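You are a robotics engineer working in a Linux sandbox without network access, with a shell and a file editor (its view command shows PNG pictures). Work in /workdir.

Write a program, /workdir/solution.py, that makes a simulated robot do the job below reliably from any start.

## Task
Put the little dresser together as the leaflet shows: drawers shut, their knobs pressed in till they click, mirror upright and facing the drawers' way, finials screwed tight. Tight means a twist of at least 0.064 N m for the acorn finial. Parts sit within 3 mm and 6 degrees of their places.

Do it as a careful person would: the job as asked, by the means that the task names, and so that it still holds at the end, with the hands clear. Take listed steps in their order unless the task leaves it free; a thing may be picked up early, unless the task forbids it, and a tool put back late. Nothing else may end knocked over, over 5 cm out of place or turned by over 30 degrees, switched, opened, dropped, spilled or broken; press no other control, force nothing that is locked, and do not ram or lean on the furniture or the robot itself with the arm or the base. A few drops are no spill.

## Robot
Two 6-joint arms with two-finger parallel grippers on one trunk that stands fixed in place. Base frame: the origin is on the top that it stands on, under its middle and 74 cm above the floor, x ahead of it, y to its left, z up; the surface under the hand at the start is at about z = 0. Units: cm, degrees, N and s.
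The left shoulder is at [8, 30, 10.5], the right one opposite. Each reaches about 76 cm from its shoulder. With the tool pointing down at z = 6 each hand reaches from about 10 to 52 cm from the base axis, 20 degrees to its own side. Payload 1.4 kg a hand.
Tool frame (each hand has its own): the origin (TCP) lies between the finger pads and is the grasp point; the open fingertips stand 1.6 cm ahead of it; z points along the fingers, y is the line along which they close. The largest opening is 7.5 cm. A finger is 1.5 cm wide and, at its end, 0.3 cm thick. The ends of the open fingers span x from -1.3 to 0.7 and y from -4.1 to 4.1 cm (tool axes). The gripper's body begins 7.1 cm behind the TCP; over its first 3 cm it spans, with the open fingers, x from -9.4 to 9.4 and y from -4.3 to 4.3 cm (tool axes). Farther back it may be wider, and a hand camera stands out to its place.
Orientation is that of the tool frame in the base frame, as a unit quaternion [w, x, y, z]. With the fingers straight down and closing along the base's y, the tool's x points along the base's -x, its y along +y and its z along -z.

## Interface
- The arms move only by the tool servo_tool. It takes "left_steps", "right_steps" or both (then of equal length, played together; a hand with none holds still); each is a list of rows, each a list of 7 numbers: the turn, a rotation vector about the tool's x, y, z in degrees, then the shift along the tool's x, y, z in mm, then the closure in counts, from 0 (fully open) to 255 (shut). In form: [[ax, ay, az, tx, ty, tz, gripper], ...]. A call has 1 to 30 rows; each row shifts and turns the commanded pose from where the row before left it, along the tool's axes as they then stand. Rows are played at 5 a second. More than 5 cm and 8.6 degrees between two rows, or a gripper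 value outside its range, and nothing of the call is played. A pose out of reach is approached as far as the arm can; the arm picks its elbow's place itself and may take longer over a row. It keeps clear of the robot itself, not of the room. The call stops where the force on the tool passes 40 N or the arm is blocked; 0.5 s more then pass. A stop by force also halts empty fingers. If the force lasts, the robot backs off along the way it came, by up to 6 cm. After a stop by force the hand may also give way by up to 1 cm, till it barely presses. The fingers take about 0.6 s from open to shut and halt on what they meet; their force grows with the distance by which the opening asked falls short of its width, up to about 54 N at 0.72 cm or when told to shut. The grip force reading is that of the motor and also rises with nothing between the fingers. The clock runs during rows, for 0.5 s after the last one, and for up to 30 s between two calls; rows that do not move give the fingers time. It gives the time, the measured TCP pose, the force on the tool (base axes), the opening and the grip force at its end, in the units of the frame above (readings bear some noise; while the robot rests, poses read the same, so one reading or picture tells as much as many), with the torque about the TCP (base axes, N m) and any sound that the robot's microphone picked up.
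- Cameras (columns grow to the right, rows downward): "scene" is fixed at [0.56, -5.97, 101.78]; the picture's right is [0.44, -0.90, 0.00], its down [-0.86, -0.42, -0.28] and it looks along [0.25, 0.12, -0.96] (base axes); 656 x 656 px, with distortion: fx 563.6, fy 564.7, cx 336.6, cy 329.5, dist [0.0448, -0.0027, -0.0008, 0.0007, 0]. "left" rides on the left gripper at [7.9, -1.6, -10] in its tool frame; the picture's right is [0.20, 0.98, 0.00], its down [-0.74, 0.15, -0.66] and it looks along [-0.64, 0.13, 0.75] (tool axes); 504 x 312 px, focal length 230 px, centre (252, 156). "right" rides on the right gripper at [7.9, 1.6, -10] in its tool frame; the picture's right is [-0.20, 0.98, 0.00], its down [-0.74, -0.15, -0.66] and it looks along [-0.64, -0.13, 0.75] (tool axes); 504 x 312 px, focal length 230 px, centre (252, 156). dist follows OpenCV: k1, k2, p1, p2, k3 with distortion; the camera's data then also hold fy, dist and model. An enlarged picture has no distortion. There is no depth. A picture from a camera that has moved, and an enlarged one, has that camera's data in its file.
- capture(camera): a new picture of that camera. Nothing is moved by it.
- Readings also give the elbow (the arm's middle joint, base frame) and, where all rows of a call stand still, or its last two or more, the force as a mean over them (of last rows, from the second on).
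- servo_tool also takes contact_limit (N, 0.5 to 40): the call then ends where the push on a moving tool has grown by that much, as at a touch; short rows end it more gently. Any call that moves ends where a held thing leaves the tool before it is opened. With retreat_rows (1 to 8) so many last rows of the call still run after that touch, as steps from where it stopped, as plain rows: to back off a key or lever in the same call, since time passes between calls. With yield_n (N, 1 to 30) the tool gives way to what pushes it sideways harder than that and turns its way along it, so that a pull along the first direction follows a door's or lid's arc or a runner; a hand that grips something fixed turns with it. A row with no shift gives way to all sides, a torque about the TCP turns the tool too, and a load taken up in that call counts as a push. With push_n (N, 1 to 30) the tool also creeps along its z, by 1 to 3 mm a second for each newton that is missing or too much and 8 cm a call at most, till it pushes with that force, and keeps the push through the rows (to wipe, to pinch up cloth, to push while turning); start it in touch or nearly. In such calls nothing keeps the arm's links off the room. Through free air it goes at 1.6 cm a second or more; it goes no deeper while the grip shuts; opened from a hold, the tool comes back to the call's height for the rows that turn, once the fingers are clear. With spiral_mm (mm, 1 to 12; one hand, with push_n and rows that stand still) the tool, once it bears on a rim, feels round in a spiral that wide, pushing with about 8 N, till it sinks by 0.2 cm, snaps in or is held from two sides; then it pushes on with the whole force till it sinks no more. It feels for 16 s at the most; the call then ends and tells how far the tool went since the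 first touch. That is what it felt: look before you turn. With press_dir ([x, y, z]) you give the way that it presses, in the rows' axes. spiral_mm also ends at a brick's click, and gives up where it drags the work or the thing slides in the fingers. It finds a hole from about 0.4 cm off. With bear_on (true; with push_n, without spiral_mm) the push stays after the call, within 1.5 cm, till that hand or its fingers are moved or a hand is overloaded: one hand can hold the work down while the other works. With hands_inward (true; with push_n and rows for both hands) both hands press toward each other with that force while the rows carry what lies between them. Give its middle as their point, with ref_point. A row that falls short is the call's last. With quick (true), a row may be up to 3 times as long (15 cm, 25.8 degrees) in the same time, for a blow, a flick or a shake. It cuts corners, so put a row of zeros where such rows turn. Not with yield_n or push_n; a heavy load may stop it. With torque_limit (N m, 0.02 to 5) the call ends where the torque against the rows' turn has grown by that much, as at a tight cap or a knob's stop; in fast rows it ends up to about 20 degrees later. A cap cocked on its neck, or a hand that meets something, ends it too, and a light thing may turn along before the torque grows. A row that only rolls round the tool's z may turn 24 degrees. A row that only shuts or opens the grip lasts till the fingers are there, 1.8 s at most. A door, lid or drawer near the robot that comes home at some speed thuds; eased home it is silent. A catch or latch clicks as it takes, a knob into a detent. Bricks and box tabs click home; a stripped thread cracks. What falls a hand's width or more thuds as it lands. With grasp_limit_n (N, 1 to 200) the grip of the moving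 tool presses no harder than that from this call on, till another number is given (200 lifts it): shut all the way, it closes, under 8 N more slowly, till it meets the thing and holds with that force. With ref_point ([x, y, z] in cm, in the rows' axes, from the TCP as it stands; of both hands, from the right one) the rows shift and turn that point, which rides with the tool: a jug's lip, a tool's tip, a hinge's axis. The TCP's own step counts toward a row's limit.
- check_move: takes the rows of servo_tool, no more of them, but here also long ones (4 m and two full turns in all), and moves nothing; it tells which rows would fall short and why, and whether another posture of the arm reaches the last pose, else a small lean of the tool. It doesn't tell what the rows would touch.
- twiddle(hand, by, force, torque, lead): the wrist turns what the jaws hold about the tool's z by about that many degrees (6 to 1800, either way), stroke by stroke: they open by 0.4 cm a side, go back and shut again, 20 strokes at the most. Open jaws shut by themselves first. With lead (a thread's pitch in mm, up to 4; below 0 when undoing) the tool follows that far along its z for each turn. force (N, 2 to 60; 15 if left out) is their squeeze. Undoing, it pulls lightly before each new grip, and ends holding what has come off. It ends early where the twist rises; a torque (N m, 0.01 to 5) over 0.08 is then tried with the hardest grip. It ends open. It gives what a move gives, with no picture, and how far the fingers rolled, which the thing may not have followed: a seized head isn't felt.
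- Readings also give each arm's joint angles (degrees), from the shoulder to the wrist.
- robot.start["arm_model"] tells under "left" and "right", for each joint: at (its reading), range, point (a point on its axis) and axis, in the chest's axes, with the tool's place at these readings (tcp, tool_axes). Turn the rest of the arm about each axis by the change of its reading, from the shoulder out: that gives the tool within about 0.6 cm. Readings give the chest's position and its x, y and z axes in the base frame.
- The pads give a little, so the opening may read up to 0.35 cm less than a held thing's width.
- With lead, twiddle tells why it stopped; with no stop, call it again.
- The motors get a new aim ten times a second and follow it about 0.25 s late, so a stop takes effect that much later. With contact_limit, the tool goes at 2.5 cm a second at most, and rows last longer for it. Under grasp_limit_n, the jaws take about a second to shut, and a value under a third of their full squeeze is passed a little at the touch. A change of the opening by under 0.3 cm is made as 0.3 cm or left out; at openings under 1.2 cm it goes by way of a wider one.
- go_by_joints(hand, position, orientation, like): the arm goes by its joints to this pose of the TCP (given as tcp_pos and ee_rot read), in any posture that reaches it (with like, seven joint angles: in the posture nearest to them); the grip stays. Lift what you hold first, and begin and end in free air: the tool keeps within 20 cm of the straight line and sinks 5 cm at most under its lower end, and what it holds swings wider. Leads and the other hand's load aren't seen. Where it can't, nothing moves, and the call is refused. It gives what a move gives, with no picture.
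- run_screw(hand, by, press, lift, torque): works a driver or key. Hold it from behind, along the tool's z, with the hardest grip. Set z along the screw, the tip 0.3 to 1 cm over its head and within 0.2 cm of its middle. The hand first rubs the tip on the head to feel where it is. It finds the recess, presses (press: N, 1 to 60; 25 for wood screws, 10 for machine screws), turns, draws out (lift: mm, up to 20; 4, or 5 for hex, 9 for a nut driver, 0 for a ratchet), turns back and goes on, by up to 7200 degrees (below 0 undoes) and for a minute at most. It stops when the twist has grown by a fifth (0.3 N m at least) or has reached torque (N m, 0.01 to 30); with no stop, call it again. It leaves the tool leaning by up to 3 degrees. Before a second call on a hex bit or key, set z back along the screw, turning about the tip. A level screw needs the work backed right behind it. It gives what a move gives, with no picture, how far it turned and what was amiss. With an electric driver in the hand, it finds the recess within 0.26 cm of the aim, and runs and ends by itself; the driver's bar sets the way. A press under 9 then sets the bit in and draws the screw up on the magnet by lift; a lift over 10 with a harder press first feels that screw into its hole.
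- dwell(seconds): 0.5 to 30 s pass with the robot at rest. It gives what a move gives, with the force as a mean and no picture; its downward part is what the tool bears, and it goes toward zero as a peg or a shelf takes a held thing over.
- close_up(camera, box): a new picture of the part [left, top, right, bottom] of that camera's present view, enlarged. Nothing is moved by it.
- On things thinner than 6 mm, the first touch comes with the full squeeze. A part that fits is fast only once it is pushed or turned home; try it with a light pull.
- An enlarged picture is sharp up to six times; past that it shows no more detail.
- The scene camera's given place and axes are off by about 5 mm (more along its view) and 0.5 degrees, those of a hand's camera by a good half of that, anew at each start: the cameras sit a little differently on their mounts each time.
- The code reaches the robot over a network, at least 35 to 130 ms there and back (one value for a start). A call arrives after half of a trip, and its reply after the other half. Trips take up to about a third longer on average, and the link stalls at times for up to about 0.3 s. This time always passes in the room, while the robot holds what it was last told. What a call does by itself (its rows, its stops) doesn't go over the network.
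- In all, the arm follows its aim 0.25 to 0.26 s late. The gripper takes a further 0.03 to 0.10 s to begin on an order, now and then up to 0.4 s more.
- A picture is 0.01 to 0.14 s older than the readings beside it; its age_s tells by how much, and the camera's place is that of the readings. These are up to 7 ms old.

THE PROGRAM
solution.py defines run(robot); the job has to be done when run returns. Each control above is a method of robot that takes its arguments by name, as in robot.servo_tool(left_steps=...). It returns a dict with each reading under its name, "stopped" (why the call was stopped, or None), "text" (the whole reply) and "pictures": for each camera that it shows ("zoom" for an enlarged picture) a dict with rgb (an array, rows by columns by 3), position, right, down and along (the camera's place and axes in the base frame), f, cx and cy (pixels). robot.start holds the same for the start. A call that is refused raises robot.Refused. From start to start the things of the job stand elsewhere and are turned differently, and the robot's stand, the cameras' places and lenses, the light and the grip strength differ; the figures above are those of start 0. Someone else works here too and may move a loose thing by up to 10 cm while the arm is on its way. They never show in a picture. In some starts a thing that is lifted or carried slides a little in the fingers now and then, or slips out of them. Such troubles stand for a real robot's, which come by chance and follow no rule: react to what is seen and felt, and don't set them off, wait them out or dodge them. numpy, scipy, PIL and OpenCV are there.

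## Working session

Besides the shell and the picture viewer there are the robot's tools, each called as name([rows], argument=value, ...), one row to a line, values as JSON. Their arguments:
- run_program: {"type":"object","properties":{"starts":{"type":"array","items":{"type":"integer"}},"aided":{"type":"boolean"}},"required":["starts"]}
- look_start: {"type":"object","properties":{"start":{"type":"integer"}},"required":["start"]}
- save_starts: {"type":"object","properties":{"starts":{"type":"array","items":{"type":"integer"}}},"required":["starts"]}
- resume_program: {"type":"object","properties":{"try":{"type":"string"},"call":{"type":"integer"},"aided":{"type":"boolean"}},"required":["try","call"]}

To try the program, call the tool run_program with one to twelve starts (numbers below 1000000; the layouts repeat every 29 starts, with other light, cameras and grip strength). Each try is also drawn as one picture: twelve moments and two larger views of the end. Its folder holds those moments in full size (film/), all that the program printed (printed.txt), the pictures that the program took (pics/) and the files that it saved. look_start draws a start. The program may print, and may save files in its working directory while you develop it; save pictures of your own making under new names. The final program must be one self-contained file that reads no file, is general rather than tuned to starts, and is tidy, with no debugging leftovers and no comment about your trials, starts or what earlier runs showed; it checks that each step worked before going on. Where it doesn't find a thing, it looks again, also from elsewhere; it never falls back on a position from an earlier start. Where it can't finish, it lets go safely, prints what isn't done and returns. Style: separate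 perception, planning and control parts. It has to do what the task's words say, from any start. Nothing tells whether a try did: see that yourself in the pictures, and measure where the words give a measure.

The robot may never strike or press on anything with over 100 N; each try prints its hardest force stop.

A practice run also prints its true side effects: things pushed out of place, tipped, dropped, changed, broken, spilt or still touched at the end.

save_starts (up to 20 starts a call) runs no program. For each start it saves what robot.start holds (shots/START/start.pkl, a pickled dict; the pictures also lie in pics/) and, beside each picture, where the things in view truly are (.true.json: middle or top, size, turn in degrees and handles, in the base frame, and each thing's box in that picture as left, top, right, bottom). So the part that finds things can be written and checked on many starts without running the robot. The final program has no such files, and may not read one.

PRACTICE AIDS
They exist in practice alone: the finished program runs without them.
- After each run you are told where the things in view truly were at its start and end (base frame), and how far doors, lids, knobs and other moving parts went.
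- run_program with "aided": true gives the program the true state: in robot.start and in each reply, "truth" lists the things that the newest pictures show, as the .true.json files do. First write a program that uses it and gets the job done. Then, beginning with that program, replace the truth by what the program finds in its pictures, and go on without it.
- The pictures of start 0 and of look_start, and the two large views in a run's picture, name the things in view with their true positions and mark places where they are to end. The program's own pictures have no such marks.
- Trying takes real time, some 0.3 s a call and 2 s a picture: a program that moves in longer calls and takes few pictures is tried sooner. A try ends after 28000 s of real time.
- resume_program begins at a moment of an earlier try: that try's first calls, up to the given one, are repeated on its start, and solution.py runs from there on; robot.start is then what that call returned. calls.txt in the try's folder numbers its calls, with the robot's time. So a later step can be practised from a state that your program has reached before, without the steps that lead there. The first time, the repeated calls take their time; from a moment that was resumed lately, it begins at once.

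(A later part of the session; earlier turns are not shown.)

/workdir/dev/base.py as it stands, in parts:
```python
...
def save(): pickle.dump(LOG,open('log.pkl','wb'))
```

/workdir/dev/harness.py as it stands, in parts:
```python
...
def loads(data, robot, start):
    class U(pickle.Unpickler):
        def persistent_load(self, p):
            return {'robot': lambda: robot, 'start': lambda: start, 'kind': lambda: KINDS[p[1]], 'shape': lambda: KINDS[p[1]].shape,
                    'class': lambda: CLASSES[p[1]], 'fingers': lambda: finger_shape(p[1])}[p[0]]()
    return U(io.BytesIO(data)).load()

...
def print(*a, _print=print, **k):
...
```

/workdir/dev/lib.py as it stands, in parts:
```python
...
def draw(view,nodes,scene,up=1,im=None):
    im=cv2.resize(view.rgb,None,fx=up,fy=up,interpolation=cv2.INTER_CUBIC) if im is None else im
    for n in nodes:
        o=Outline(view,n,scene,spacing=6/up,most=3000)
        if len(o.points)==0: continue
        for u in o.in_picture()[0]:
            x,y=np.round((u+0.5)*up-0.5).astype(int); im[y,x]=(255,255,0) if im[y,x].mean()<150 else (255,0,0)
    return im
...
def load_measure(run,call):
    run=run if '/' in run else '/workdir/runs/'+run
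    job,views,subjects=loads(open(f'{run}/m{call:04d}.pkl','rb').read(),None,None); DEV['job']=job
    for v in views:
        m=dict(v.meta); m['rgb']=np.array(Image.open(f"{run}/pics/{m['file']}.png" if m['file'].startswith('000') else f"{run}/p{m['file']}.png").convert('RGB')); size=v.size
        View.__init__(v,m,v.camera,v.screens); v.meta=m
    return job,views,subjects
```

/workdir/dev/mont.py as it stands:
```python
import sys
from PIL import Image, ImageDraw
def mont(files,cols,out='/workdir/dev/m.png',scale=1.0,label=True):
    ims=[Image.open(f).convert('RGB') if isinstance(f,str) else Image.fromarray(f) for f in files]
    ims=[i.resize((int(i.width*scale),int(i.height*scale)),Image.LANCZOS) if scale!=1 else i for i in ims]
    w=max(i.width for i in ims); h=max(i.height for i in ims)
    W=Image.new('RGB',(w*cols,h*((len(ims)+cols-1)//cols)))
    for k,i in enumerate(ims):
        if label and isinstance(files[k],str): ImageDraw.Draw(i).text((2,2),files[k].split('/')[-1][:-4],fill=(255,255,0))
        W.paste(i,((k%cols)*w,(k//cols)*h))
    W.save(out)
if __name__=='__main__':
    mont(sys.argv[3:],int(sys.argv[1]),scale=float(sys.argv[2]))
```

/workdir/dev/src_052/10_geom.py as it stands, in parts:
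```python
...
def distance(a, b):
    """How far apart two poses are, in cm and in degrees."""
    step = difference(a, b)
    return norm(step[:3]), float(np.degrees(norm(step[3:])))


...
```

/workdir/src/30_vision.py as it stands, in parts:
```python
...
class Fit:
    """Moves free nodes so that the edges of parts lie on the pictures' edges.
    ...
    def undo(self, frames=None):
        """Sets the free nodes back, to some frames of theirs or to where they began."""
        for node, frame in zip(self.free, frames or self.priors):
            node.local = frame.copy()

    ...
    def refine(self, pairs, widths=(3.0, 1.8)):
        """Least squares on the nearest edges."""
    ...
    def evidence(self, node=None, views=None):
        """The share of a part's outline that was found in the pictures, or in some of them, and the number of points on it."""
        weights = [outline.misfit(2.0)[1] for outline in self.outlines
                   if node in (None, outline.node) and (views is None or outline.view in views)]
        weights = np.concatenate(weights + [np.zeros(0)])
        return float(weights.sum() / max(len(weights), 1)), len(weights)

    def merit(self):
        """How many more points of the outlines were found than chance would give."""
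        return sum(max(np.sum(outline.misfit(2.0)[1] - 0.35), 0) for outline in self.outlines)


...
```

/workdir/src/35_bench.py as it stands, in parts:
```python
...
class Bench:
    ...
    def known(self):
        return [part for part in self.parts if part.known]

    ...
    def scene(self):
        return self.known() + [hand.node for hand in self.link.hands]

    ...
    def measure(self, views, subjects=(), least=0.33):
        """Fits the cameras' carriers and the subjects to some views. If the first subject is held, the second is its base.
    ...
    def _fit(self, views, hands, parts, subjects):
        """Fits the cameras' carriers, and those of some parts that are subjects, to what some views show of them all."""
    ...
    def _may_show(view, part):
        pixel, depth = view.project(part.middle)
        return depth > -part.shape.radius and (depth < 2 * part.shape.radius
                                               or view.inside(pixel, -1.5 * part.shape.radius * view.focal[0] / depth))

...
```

```bash
cd /workdir; awk '/== knob 2/{f=1} f' runs/052_start41/log.txt | grep -vE "glide|near limit|  measure" | sed -n 8,40p | cut -c1-170; echo; for d in runs/05[02]_start*; do awk '/== knob 1/{f=1} /== rail/{f=0} f' $d/log.txt | grep -B7 -E "snap" | grep -E "check|snap" | sed -E 's/.*check knob in ([-0-9.]+).*/\1/; s/.*snap.*/S\n/' | tr '\n' ' ' ; echo $d; done | head -24
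```

```text
[249 358s]   gap left 3.4899999999999998 None -> 3.55 0.1
[250 360s] take knob left z [ 0.64 -0.01 -0.77] x [-0.77  0.02 -0.64] depth 1.42 score 7.38
[251 361s]   gap left 3.4 None -> 3.55 0.1
[252 364s]  travel left to [29.6  33.63  7.26] q [ 13. -34.  57. -62.  -9. -11.] left [ 0.42  0.57  0.1  -0.33 -0.2  -0.23] cpu 0.0
[256 364s]  review che 0.82/437 kno 0.67/214 rai 0.73/234 pos 0.71/112 pos 0.75/398 mir 0.73/705 fin 0.72/104 fin 0.61/59  [] cpu 0.8
[262 370s]   gap left 0 54 -> 1.85 51.1
[266 379s]  travel left to [23.58  7.42  5.8 ] q [-65.  -7.  39. -51.  35.  60.] left [-0.24  0.45 -0.21 -0.23  0.9   0.08] cpu 0.1
[269 389s]  travel right to [35.47 -1.3  11.51] q [ 40.  25. -14. -27.  16.  17.] left [-0.13 -0.28  0.41 -0.3   0.36  0.01] cpu 0.1
[272 394s]   press right [ -0.  -0. -22.] () moved [-0.01  0.   -0.21] turned [ 0.1 -0.1  0. ]
[276 394s]  check knob in -2.02 tip -2.02 aside [-0.11 -0.   -0.21] turn [ 0.1  0.8 -0. ]
[281 399s]  check knob in -0.42 tip -0.42 aside [ 0.1  -0.    0.03] turn [ 0.4 -0.5  0. ]
[283 405s]   press left [ 2.  0. -0.] (0.1, 14) moved [-0.1   0.09 -0.07] turned [-0.   0.5 -0.4]
[284 408s]   press left [ 2.  0. -0.] (0.25, 14) moved [-0.02 -0.04  0.01] turned [-0.2  0.4 -0.2]
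[285 412s]   press left [ 2.  0. -0.] (0.45, 14) moved [0.07 0.05 0.11] turned [-0.6  0.3 -0.2]
[287 412s]  check knob in -0.04 tip -0.04 aside [ 0.13 -0.    0.06] turn [ 0.2 -0.1 -0.6]
[293 417s]  check knob in -0.26 tip -0.26 aside [-0.07 -0.    0.09] turn [-0.3 -0.2 -0. ]
[295 423s]   press left [ 2.  0. -0.] (0.1, 14) moved [ 0.07 -0.03 -0.05] turned [-0.   0.1 -0. ]
[296 427s]   press left [ 2.  0. -0.] (0.25, 14) moved [ 0.02 -0.04 -0.1 ] turned [-0.1  0.  -0.2]
[297 430s]   press left [ 2.  0. -0.] (0.45, 14) moved [-0.07  0.15  0.07] turned [-0.1 -0.  -0.3]
[299 430s]  check knob in -0.04 tip -0.04 aside [ 0.12 -0.   -0.04] turn [ 0.4  0.4 -0.3]
[305 436s]  check knob in -0.37 tip -0.37 aside [-0.04 -0.    0.16] turn [-0.2  0.2  0.3]
[310 440s]  check knob in -0.31 tip -0.31 aside [ 0.13 -0.    0.3 ] turn [-0.1  0.1 -0.2]
[312 446s]   press left [ 2.  0. -0.] (0.1, 14) moved [-0.07  0.14 -0.16] turned [ 0.   0.4 -0.3]
[313 449s]   press left [ 2.  0. -0.] (0.25, 14) moved [-0.06  0.01 -0.07] turned [ 0.6  0.4 -0.4]
[314 453s]   press left [ 2.  0. -0.] (0.45, 14) moved [ 0.01 -0.1   0.01] turned [-0.1  0.2 -0.4]
[316 453s]  check knob in -0.04 tip -0.04 aside [ 0.17 -0.    0.21] turn [ 0.5 -0.3 -0.1]
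[322 458s]  check knob in -0.42 tip -0.42 aside [ 0.01 -0.   -0.22] turn [ 0.2  0.3 -0. ]
[324 464s]   press left [2. 0. 0.] (0.1, 14) moved [-0.02  0.03 -0.04] turned [ 0.9  0.7 -0.2]
[325 468s]   press left [2. 0. 0.] (0.25, 14) moved [-0.06 -0.04 -0.09] turned [ 1.   0.7 -0.3]
[326 471s]   press left [2. 0. 0.] (0.45, 14) moved [ 0.08 -0.03  0.02] turned [ 0.5  0.4 -0.2]
[328 471s]  check knob in -0.05 tip -0.05 aside [-0.27 -0.   -0.42] turn [ 0.2 -0.2  0.5]
[333 476s]  check knob in -0.18 tip -0.18 aside [-0.05 -0.    0.38] turn [-0.1 -0.1  0.4]
[336 478s]  check knob in -0.28 tip -0.28 aside [ 0.11 -0.    0.44] turn [-0.1 -0.1  0.1]

1.01 1.02 S  0.83 0.92 0.97 S  runs/050_start17
0.57 0.75 S  1.00 1.02 1.05 S  runs/050_start2
0.44 0.46 S  0.66 0.94 0.97 0.98 S  runs/050_start20
0.58 0.76 S  0.64 0.77 S  runs/050_start21
runs/050_start22
0.75 0.77 S  0.69 0.98 1.00 S  runs/050_start23
runs/050_start24
-0.55 0.56 0.76 S  -0.27 0.55 0.78 S  runs/050_start25
0.76 0.76 S  0.58 0.59 S  runs/050_start26
0.72 0.77 0.59 S  -0.37 0.65 0.84 S  runs/050_start27
-0.33 0.58 0.79 S  0.61 0.77 0.78 S  runs/050_start28
0.62 0.81 0.79 S  0.75 0.77 0.79 S  runs/050_start9
runs/052_start111
0.70 0.71 S  0.62 0.99 S  runs/052_start22
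-0.22 0.58 0.92 S  runs/052_start24
0.77 0.99 1.00 S  0.44 0.97 1.01 S  runs/052_start32
-0.44 0.62 0.79 S  0.75 0.77 0.78 S  runs/052_start36
0.58 0.72 S  0.63 0.77 0.78 S  runs/052_start38
0.67 0.78 S  0.71 0.78 0.79 S  runs/052_start39
-0.35 0.69 0.97 S  0.54 0.76 0.77 S  runs/052_start40
0.70 0.76 S  runs/052_start41
0.75 0.79 S  0.59 0.84 S  runs/052_start51
0.78 0.94 S  runs/052_start53
0.67 0.76 S  0.45 0.76 0.77 S  runs/052_start82
```

```bash
cd /workdir; awk '/== knob 2/{f=1} f' runs/052_start41/log.txt | grep -vE "glide|near limit|  measure" | sed -n 41,62p | cut -c1-170; python3 - <<'EOF'
import json
last=None
for l in open('/workdir/runs/052_start41/truth.txt'):
    c,t,T=json.loads(l)
    if 336<=c<=385:
        s=[(n[-6:],p,y) for n,p,y,_ in T if 'chest' in n or 'knob' in n]
        if s!=last and len(s)>1: print(c,s)
        last=s
EOF
```

```text
[338 483s]   press left [ 2.  0. -0.] (0.1, 14) moved [-0.08  0.02 -0.02] turned [ 0.3  0.6 -0.2]
[339 487s]   press left [ 2.  0. -0.] (0.25, 14) moved [ 0.01 -0.04 -0.03] turned [ 0.1  0.5 -0.2]
[340 490s]   press left [ 2.  0. -0.] (0.45, 14) moved [0.02 0.06 0.06] turned [-0.2  0.4 -0.1]
[342 490s]  check knob in -0.04 tip -0.04 aside [ 0.27 -0.    0.41] turn [ 0.4  0.3 -0.2]
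[349 497s]  check knob in -0.46 tip -0.46 aside [-0.07 -0.   -0.33] turn [ 0.   0.5 -0. ]
[351 503s]   press left [2. 0. 0.] (0.1, 14) moved [-0.   -0.05  0.04] turned [ 0.5  0.5 -0. ]
[352 507s]   press left [2. 0. 0.] (0.25, 14) moved [-0.01  0.07 -0.06] turned [ 0.9  0.5 -0.1]
[353 510s]   press left [2. 0. 0.] (0.45, 14) moved [-0.05 -0.09  0.04] turned [ 0.3  0.4 -0.2]
[355 510s]  check knob in -0.05 tip -0.05 aside [-0.42 -0.   -0.49] turn [-0.  -0.2  0.4]
[362 517s]  check knob in -0.43 tip -0.43 aside [-0.11 -0.   -0.06] turn [0.1 0.6 0.2]
[367 521s]  check knob in -0.44 tip -0.44 aside [ 0.02 -0.    0.09] turn [ 0.1 -0.1  0.1]
[369 527s]   press left [2. 0. 0.] (0.1, 14) moved [ 0.02 -0.08  0.06] turned [ 0.4  0.  -0.1]
[370 531s]   press left [2. 0. 0.] (0.25, 14) moved [ 0.03  0.01 -0.06] turned [ 0.4  0.2 -0.2]
[371 534s]   press left [2. 0. 0.] (0.45, 14) moved [0.42 0.08 0.1 ] turned [ 0.6 -1.   0.4]
[373 534s]  check knob in 0.43 tip 0.43 aside [-0.05 -0.   -0.01] turn [-0.2 -0.9  0.5]
[376 538s]  check knob in 0.75 tip 0.75 aside [-0.04 -0.   -0.04] turn [ 0.2 -0.7  0.4]
[379 541s]  check knob in 0.83 tip 0.83 aside [-0.06 -0.   -0.07] turn [ 0.2 -0.1  0.5]
[382 544s]  check knob in 0.84 tip 0.84 aside [-0.06  0.   -0.04] turn [-0.2 -0.3  0.7]
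[385 548s]  check knob in 0.85 tip 0.85 aside [-0.41 -0.   -0.04] turn [-0.5 -0.6  1.2]
[388 551s]  check knob in 1.12 tip 1.12 aside [-0.85  0.   -0.16] turn [-1.2 -0.9  2.3]
[391 554s]  check knob in 1.18 tip 1.18 aside [-0.89  0.   -0.17] turn [-1.5 -1.   2.9]
[394 558s]  check knob in 1.20 tip 1.20 aside [-0.89  0.   -0.17] turn [-1.6 -0.9  3.3]
336 [(' chest', [35.0, 2.0, 4.9], -90.0), ('r knob', [26.4, 7.1, 5.1], -89.0), ('r knob', [27.6, -3.4, 4.6], -90.0)]
337 [(' chest', [35.0, 2.0, 4.9], -90.0), ('r knob', [26.7, 6.9, 5.1], -89.0), ('r knob', [27.6, -3.4, 4.6], -90.0)]
339 [(' chest', [35.0, 2.0, 4.9], -90.0), ('r knob', [26.7, 6.9, 5.1], -90.0), ('r knob', [27.6, -3.4, 4.6], -90.0)]
340 [(' chest', [35.0, 2.0, 4.9], -90.0), ('r knob', [26.7, 7.0, 5.1], -89.0), ('r knob', [27.6, -3.4, 4.6], -90.0)]
344 [(' chest', [35.0, 2.0, 4.9], -90.0), ('r knob', [26.4, 7.0, 5.2], -89.0), ('r knob', [27.6, -3.4, 4.6], -90.0)]
345 [(' chest', [35.0, 2.0, 4.9], -90.0), ('r knob', [26.3, 7.2, 4.4], -89.0), ('r knob', [27.6, -3.4, 4.6], -90.0)]
346 [(' chest', [35.0, 2.0, 4.9], -90.0), ('r knob', [26.3, 7.3, 4.4], -89.0), ('r knob', [27.6, -3.4, 4.6], -90.0)]
350 [(' chest', [35.0, 2.0, 4.9], -90.0), ('r knob', [26.7, 7.6, 4.2], -89.0), ('r knob', [27.6, -3.4, 4.6], -90.0)]
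352 [(' chest', [35.0, 2.0, 4.9], -90.0), ('r knob', [26.7, 7.6, 4.2], -90.0), ('r knob', [27.6, -3.4, 4.6], -90.0)]
353 [(' chest', [35.0, 2.0, 4.9], -90.0), ('r knob', [26.7, 7.7, 4.2], -89.0), ('r knob', [27.6, -3.4, 4.6], -90.0)]
357 [(' chest', [35.0, 2.0, 4.9], -90.0), ('r knob', [26.4, 7.8, 4.3], -89.0), ('r knob', [27.6, -3.4, 4.6], -90.0)]
358 [(' chest', [35.0, 2.0, 4.9], -90.0), ('r knob', [26.5, 7.3, 4.8], -89.0), ('r knob', [27.6, -3.4, 4.6], -90.0)]
359 [(' chest', [35.0, 2.0, 4.9], -90.0), ('r knob', [26.6, 7.1, 4.9], -89.0), ('r knob', [27.6, -3.4, 4.6], -90.0)]
360 [(' chest', [35.0, 2.0, 4.9], -90.0), ('r knob', [26.3, 7.3, 4.6], -89.0), ('r knob', [27.6, -3.4, 4.6], -90.0)]
363 [(' chest', [35.0, 2.0, 4.9], -90.0), ('r knob', [26.4, 7.3, 4.8], -89.0), ('r knob', [27.6, -3.4, 4.6], -90.0)]
365 [(' chest', [35.0, 2.0, 4.9], -90.0), ('r knob', [26.3, 7.2, 4.8], -89.0), ('r knob', [27.6, -3.4, 4.6], -90.0)]
368 [(' chest', [35.0, 2.0, 4.9], -90.0), ('r knob', [26.6, 7.2, 4.7], -90.0), ('r knob', [27.6, -3.4, 4.6], -90.0)]
369 [(' chest', [35.0, 2.0, 4.9], -90.0), ('r knob', [26.7, 7.1, 4.8], -90.0), ('r knob', [27.6, -3.4, 4.6], -90.0)]
370 [(' chest', [35.0, 2.0, 4.9], -90.0), ('r knob', [26.7, 7.1, 4.7], -90.0), ('r knob', [27.7, -3.4, 4.6], -90.0)]
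371 [(' chest', [35.0, 2.0, 4.9], -90.0), ('r knob', [27.2, 7.3, 4.8], -89.0), ('r knob', [27.7, -3.4, 4.6], -90.0)]
374 [(' chest', [35.0, 2.1, 4.9], -90.0), ('r knob', [27.5, 7.2, 4.7], -90.0), ('r knob', [27.7, -3.4, 4.6], -90.0)]
375 [(' chest', [35.0, 2.1, 4.9], -90.0), ('r knob', [27.5, 7.3, 4.7], -90.0), ('r knob', [27.7, -3.4, 4.6], -90.0)]
377 [(' chest', [35.0, 2.1, 4.9], -90.0), ('r knob', [27.6, 7.3, 4.7], -90.0), ('r knob', [27.7, -3.4, 4.6], -90.0)]
379 [(' chest', [35.0, 2.1, 4.9], -90.0), ('r knob', [27.6, 7.2, 4.7], -90.0), ('r knob', [27.7, -3.4, 4.6], -90.0)]
380 [(' chest', [35.1, 2.1, 4.9], -90.0), ('r knob', [27.8, 7.4, 4.7], -90.0), ('r knob', [27.7, -3.2, 4.6], -90.0)]
383 [(' chest', [35.3, 2.1, 4.9], -91.0), ('r knob', [28.0, 7.5, 4.7], -91.0), ('r knob', [27.8, -3.1, 4.6], -91.0)]
```

```bash
cd /workdir; cat runs/05[02]_start*/log.txt | grep -E "press (left|right) \[ ?-?0\. +-?0\. +-(14|16|22)\.\] \(\) moved" | sed -E 's/.*moved \[([^]]*)\].*/\1/' | python3 -c "
import sys,numpy as np
a=np.array([[float(x) for x in l.split()] for l in sys.stdin]); h=np.hypot(a[:,0],a[:,1]); print(len(a),'side',np.percentile(h,[50,90,97,99,100]).round(2),'down',np.percentile(-a[:,2],[50,90,97,99,100]).round(2)); print(np.sort(h)[-12:].round(1),np.sort(-a[:,2])[-12:].round(1))"; cat src/25_kit.py | sed -n 75,133p; cat dev/mk.sh; wc -l dev/mock.py; cat dev/y1.py
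```

```text
172 side [0.1  0.28 0.42 2.03 4.02] down [0.06 0.2  0.26 4.03 6.06]
[0.3 0.3 0.4 0.4 0.4 0.4 0.4 0.5 0.5 1.7 2.9 4. ] [0.2 0.2 0.2 0.2 0.2 0.2 0.3 0.3 0.4 3.8 4.7 6.1]
    are given as corner, the lean makes a corner lead, which is set inside the opening by that offset."""

    def __init__(self, part, base, local, axis, mouth, depth, catch, play, lean=(0, 0, 0), offset=(0, 0, 0), corner=(0, 0, 0)):
        self.part, self.base, self.local, self.depth, self.catch, self.play = part, base, local, depth, catch, play
        self.axis, self.mouth, self.lean, self.offset, self.corner = (np.array(v, float) for v in (axis, mouth, lean, offset, corner))
        self.cornered, self.until = self.corner.any(), 0.0

    @property
    def inward(self):
        """Signs that lead from the leading corner to the middle of the part's end."""
        return np.sign(np.cross(self.lean, self.axis)) if self.cornered else np.ones(3)

    @property
    def tip(self):
        return self.mouth - self.inward * self.corner

    def pose(self, short=0.0, offset=0.0, lean=0.0):
        """The part's pose when it still has so far to go, with shares of its offset and its lean."""
        leaning = self.lean * lean
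        return (self.base.pose @ self.local @ pose(offset * self.inward * self.offset - short * self.axis)
                @ turn_about(self.tip, leaning, norm(leaning)))

    def stages(self, hover, until, before=0.0):
        """The part's poses as it comes, from so far before its line if at all, to hover short of the seat, and goes in."""
        coming = [pose(-before * self.base.pose[:3, 1]) @ self.pose(hover)] if before else []
        return coming + [self.pose(hover), self.pose(until)]

    def tool(self, *stage):
        """The pose of the tool that holds the part at such a stage."""
        return self.pose(*stage) @ inverse(self.part.local)

    @property
    def way_in(self):
        return self.pose()[:3, :3] @ self.axis

    @property
    def entry(self):
        return apply(self.pose(self.depth), self.mouth)

    def landmarks(self, room=0.0):
        """Points round the part's leading end, just before it enters."""
        corners = self.part.shape.corners
        leading = corners[np.abs((corners - self.mouth) @ self.axis) < 0.3]
        leading = np.array(list(itertools.product(*zip(leading.min(0) - room, leading.max(0) + room))))
        return apply(self.pose(self.depth + 0.5), leading)

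    def short(self, point=None):
        """How far the part, or a point of it, still has to go."""
        point = self.mouth if point is None else point
        return float((apply(self.pose(), point) - apply(self.part.pose, point)) @ self.way_in)

    @property
    def caught(self):
        """Whether the part is so far in that it has surely found its opening."""
        return self.short() < self.depth - self.catch and norm(self.aside()) < 0.5

    def aside(self):
        """How far the part's leading end lies beside its line, as a vector."""
        return apply(self.part.pose, self.mouth) - apply(self.pose(self.short()), self.mouth)
#!/bin/bash
# mk.sh "extras" starts...
x=$1; shift; a=(); b=(); i=0; for s in "$@"; do if ((i++%2)); then b+=($s); else a+=($s); fi; done
cd /workdir/dev; (python3 mock.py $x ${a[@]} > /tmp/a.txt 2>&1 & python3 mock.py $x ${b[@]} > /tmp/b.txt 2>&1; wait)
cat /tmp/a.txt /tmp/b.txt | sed 's/\[[0-9]* [0-9]*s\] TIGHT [a-z]* \(0.[0-3]\|-0.[0-2]\) .*//' | tr -d '\n' | sed 's/wall [0-9]*/\n/g; s/  */ /g; s/\[ /[/g; s/ \]/]/g' | tr -d "'" | cut -c1-${W:-700}
82 dev/mock.py
_sw=Planner.sweep
def sw(self,part):
    t=time.time(); r=_sw(self,part); log('SWEEP',part.middle,r and (r[0].side,r[1][:,:3,3].round(1).tolist(),r[0].reach(r[1]).round().tolist()),'%.1fs'%(time.time()-t),show=True); return r
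Planner.sweep=sw
```

```bash
cd /workdir/dev; cat > s20.py <<'EOF'
from lib import *
ims=[]
for a in sys.argv[1:]:
    run,call=a.split('@'); job,views,subjects=load_measure(run,int(call)); B=job.bench
    v=views[0]; im0=draw(v,B.known(),B.scene(),1); b=[h.pose for h in job.link.hands]
    print(a,'sigma',[np.sqrt(np.diag(h.node.cov))[:3].round(2) for h in job.link.hands])
    r=B.measure(views,subjects,0.42); f=B.last_fit
    print([(p.name,'%.2f/%d'%f.evidence(p)) for p in subjects+[B.board]],[np.round(distance(x,h.pose),2) for x,h in zip(b,job.link.hands)])
    ims.append(np.hstack([im0,draw(v,B.known(),B.scene(),1)]))
Image.fromarray(np.vstack(ims)).save('m.png')
EOF
python3 s20.py 052_start36@1205 052_start36@1215
```

```text
052_start36@1205 sigma [array([0.06, 0.07, 0.05]), array([0.27, 0.24, 0.28])]
[('mirror', '0.58/577'), ('post', '0.00/0'), ('post', '0.00/0'), ('chest', '0.00/0'), ('board', '0.65/320')] [array([0., 0.]), array([0.81, 2.82])]
052_start36@1215 sigma [array([0.24, 0.23, 0.24]), array([0.07, 0.07, 0.08])]
[('mirror', '0.48/129'), ('post', '0.00/0'), ('post', '0.00/0'), ('board', '0.00/0')] [array([0.6 , 0.92]), array([0., 0.])]
```

View /workdir/dev/m.png

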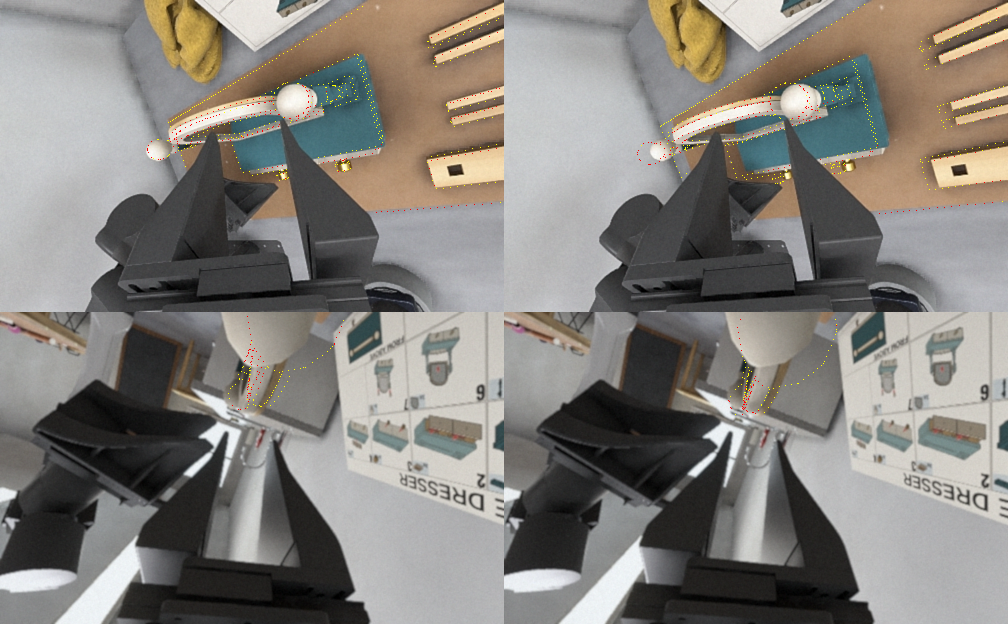

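```bash
cd /workdir/dev; cat > s21.py <<'EOF'
from lib import *
run,call=sys.argv[1].split('@'); job,views,subjects=load_measure(run,int(call)); B=job.bench
hands=[h for h in job.link.hands if any(v.camera is h.camera for v in views)]; b=[h.pose for h in hands]
parts=list(dict.fromkeys(subjects+[B.board,B.chest])); pairs=[(v,p) for v in views for p in parts if B._may_show(v,p)]
def show(tag,f): print(tag,[(p.name[:3],['%.2f/%d'%f.evidence(p,[v]) for v in views]) for p in parts],'merit %.0f'%f.merit(),[np.round(distance(x,h.pose),2) for x,h in zip(b,hands)])
f=Fit([h.node for h in hands]+subjects,B.scene()); f.refine(pairs); show('refine only',f); ims=[draw(v,B.known(),B.scene(),1) for v in views]; f.undo()
f=B._fit(views,hands,parts,subjects); show('full',f); ims2=[draw(v,B.known(),B.scene(),1) for v in views]
Image.fromarray(np.vstack([np.hstack(ims),np.hstack(ims2)])).save('m.png')
EOF
python3 s21.py 052_start36@1205
```

```text
refine only [('mir', ['0.36/230', '0.26/320']), ('pos', ['0.61/12', '0.69/54']), ('pos', ['0.44/63', '0.53/30']), ('che', ['0.61/117', '0.88/53']), ('boa', ['0.79/160', '0.80/160'])] merit 236 [array([0.31, 0.67])]
full [('mir', ['0.61/255', '0.57/320']), ('pos', ['0.50/19', '0.43/55']), ('pos', ['0.21/75', '0.17/102']), ('che', ['0.30/117', '0.22/53']), ('boa', ['0.72/160', '0.69/160'])] merit 256 [array([0.36, 0.93])]
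```

View /workdir/dev/m.png

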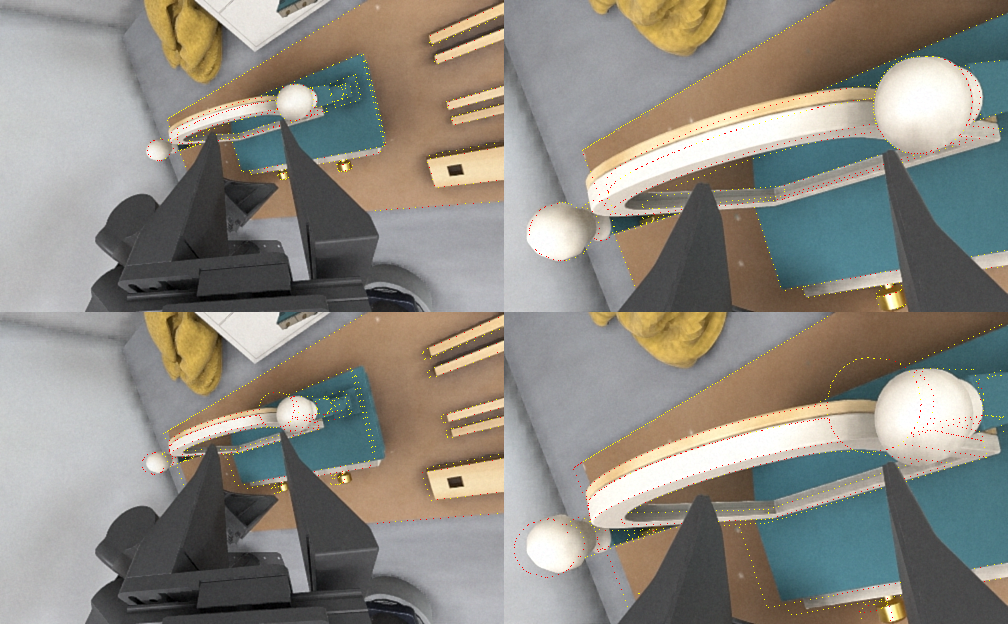

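```bash
cd /workdir; for d in runs/05[02]_start*; do awk '/== mirror upright/{f=1} f' $d/log.txt | grep -E "take mirror" | head -1 | cut -d' ' -f3- | sed "s|^|${d#runs/} |"; done; awk '/== mirror upright/{f=1} f' runs/052_start38/log.txt | grep -E "measure|lean|take" | cut -c1-220 | head -24; grep -n "MIRROR = " -A12 src/25_kit.py | cut -c1-170
```

```text
050_start17 take mirror left z [-0.1  -0.86 -0.49] x [-0.17  0.5  -0.85] depth 0.3 score 6.42
050_start2 take mirror right z [-0.03  0.87 -0.49] x [-0.15 -0.49 -0.86] depth 0.3 score 6.41
050_start20 take mirror left z [-0.05 -0.9  -0.42] x [-0.15  0.43 -0.89] depth 0.3 score 6.61
050_start21 take mirror right z [ 0.03  0.82 -0.57] x [-0.21 -0.55 -0.81] depth 0.3 score 6.36
050_start23 take mirror left z [-0.11 -0.91 -0.41] x [-0.13  0.42 -0.9 ] depth 0.3 score 6.40
050_start25 take mirror right z [-0.    0.82 -0.57] x [-0.19 -0.56 -0.81] depth 0.3 score 6.50
050_start26 take mirror left z [-0.07 -0.87 -0.5 ] x [-0.13  0.5  -0.86] depth 0.3 score 6.48
050_start27 take mirror left z [-0.09 -0.82 -0.56] x [-0.11  0.57 -0.81] depth 0.3 score 6.55
050_start28 take mirror left z [-0.11 -0.9  -0.42] x [-0.14  0.43 -0.89] depth 0.3 score 6.50
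050_start9 take mirror right z [-0.    0.83 -0.56] x [-0.19 -0.55 -0.81] depth 0.3 score 6.37
052_start22 take mirror right z [-0.07  0.87 -0.49] x [-0.16 -0.5  -0.85] depth 0.3 score 6.51
052_start32 take mirror left z [-0.09 -0.86 -0.5 ] x [-0.14  0.5  -0.85] depth 0.3 score 6.47
052_start36 take mirror left z [-0.13 -0.86 -0.5 ] x [-0.13  0.52 -0.85] depth 0.3 score 6.50
052_start38 take mirror right z [ 0.05  0.82 -0.56] x [-0.24 -0.54 -0.81] depth 0.3 score 6.39
052_start39 take mirror right z [-0.05  0.83 -0.56] x [-0.14 -0.56 -0.82] depth 0.3 score 6.46
052_start40 take mirror left z [-0.04 -0.72 -0.69] x [-0.11  0.69 -0.72] depth 0.3 score 6.59
052_start51 take mirror right z [-0.07  0.77 -0.63] x [-0.12 -0.64 -0.76] depth 0.3 score 6.55
[951 1735s]   measure 2 mirror ev 0.75/584 mv 0.48/1.4 post ev 0.79/297 mv 0.28/1.0 post ev 0.76/254 mv 0.38/0.3 chest ev 0.60/97 mv 0.32/0.4 hands 0.20/0.2 0.00/0.0 cpu 0.4
[953 1735s]   measure 2 mirror ev 0.76/575 mv 0.04/0.2 post ev 0.79/291 mv 0.07/0.2 post ev 0.76/253 mv 0.08/0.6 chest ev 0.67/103 mv 0.07/0.0 hands 0.04/0.1 0.00/0.0 cpu 0.4
[953 1735s]  lean -9.9 [([36.4, 4.7, 18.6], 10)]
[953 1735s]  lean -9.9 [([36.4, 4.7, 18.6], 10)]
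[953 1735s] take mirror right z [ 0.05  0.82 -0.56] x [-0.24 -0.54 -0.81] depth 0.3 score 6.39
[959 1742s]   measure 4  hands 0.02/0.0 0.03/0.1 cpu 0.1
[960 1742s]   measure 1 mirror ev 0.71/210 mv 0.02/0.3 post ev 0.00/0 mv 0.00/0.0 ABSENT post ev 0.00/0 mv 0.00/0.0 ABSENT hands 0.00/0.0 0.27/0.3 cpu 0.2
[962 1745s]   measure 1 mirror ev 0.58/248 mv 0.05/0.4 post ev 0.00/0 mv 0.00/0.0 ABSENT post ev 0.00/0 mv 0.00/0.0 ABSENT hands 0.00/0.0 0.09/0.1 cpu 0.4
[979 1792s]   measure 2 mirror ev 0.68/585 mv 0.40/2.2 post ev 0.62/236 mv 0.27/0.9 post ev 0.67/68 mv 0.32/0.9 chest ev 0.83/245 mv 0.30/0.4 hands 0.13/0.2 0.00/0.0 cpu 0.6
[981 1792s]   measure 2 mirror ev 0.73/592 mv 0.18/0.9 post ev 0.63/227 mv 0.02/0.1 post ev 0.71/57 mv 0.01/0.1 chest ev 0.80/221 mv 0.01/0.0 hands 0.03/0.1 0.00/0.0 cpu 0.6
[981 1792s]  lean -3.1 [([36.5, 4.4, 18.6], 3)]
[981 1792s]  lean -3.1 [([36.5, 4.4, 18.6], 3)]
[981 1792s] take mirror right z [ 0.12  0.81 -0.58] x [-0.15 -0.56 -0.82] depth 0.3 score 6.39
[987 1798s]   measure 4  hands 0.05/0.1 0.00/0.0 cpu 0.1
[988 1798s]   measure 1 mirror ev 0.75/189 mv 0.06/0.7 post ev 0.75/32 mv 0.02/0.6 post ev 0.00/0 mv 0.00/0.0 ABSENT hands 0.00/0.0 0.16/0.2 cpu 0.1
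[990 1800s]   measure 1 mirror ev 0.70/320 mv 0.11/0.6 post ev 0.77/83 mv 0.01/0.3 post ev 0.00/0 mv 0.00/0.0 ABSENT hands 0.00/0.0 0.23/0.3 cpu 0.2
[1007 1840s]   measure 2 mirror ev 0.70/581 mv 0.11/0.6 post ev 0.60/247 mv 0.03/0.5 post ev 0.70/62 mv 0.06/0.5 chest ev 0.82/264 mv 0.03/0.0 hands 0.05/0.1 0.00/0.0 cpu 0.6
[1009 1840s]   measure 2 mirror ev 0.70/578 mv 0.03/0.0 post ev 0.60/247 mv 0.01/0.4 post ev 0.74/60 mv 0.05/0.5 chest ev 0.82/260 mv 0.00/0.0 hands 0.00/0.0 0.00/0.0 cpu 0.6
[1009 1840s]  lean -0.6 [([36.6, 4.5, 18.6], 1)]
54:MIRROR = Kind('mirror', mirror_shape(), CREAM, [((x, 0, 13.6 - 0.05 * x * x), EY, 1.18, 0.15 * abs(x)) for x in (0, -1.5, 1.5, -2.5, 2.5, -3.5, 3.5)],
55-              [turn(EX, 90), turn(EX, -90)], boxes=mirror_boxes())
56-FINIAL = Kind('finial', finial_shape(), CREAM, [((0, 0, 2.0), EY, 2.4, 0)], [turn(EX, 90), turn(EX, 122), UPRIGHT], turned=True,
57-              rough=[((0, 0, 2.0), (0, 0.84, 0.54), 2.55, 1.0), ((0, 0, 1.7), EZ, 3.4, 1.5)])
58-
59-BOARD_TOP, CHEST_TOP, MIRROR_PINS = 0.6, 7.4, (0, -0.04, 7.78)
60-
61-# How the kit is laid out in the holders of its board, with the play that each holder leaves (cm, degrees).
62-KIT = [(DRAWER, shift(-20.5, y, 2.82) @ turn(EX, -1.6) @ shift(y=-4.3), (0.3, 0.3, 0.02), (0.2, 0.1, 1.5)) for y in (-7.1, 6.4)]
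63-KIT += [(KNOB, shift(-31.5, y, 2.39) @ turn(EX, -90), (0.1, 0.02, 0.2), (1.0, 3.0, 0)) for y in (1.0, -7.0)]
64-KIT += [(RAIL, shift(23.5, -2.5, BOARD_TOP), (0.2, 0.08, 0.02), (3.0, 0.1, 0.7))]
65-KIT += [(POST, flat(x, -9.5, BOARD_TOP, yaw), (0.1, 0.1, 0.03), (4.0, 4.0, 3.0)) for x, yaw in ((17.5, 0), (24.5, 180))]
66-KIT += [(MIRROR, shift(23.5, 5.5, BOARD_TOP), (0.2, 0.08, 0.02), (2.0, 0.1, 0.7))]
```

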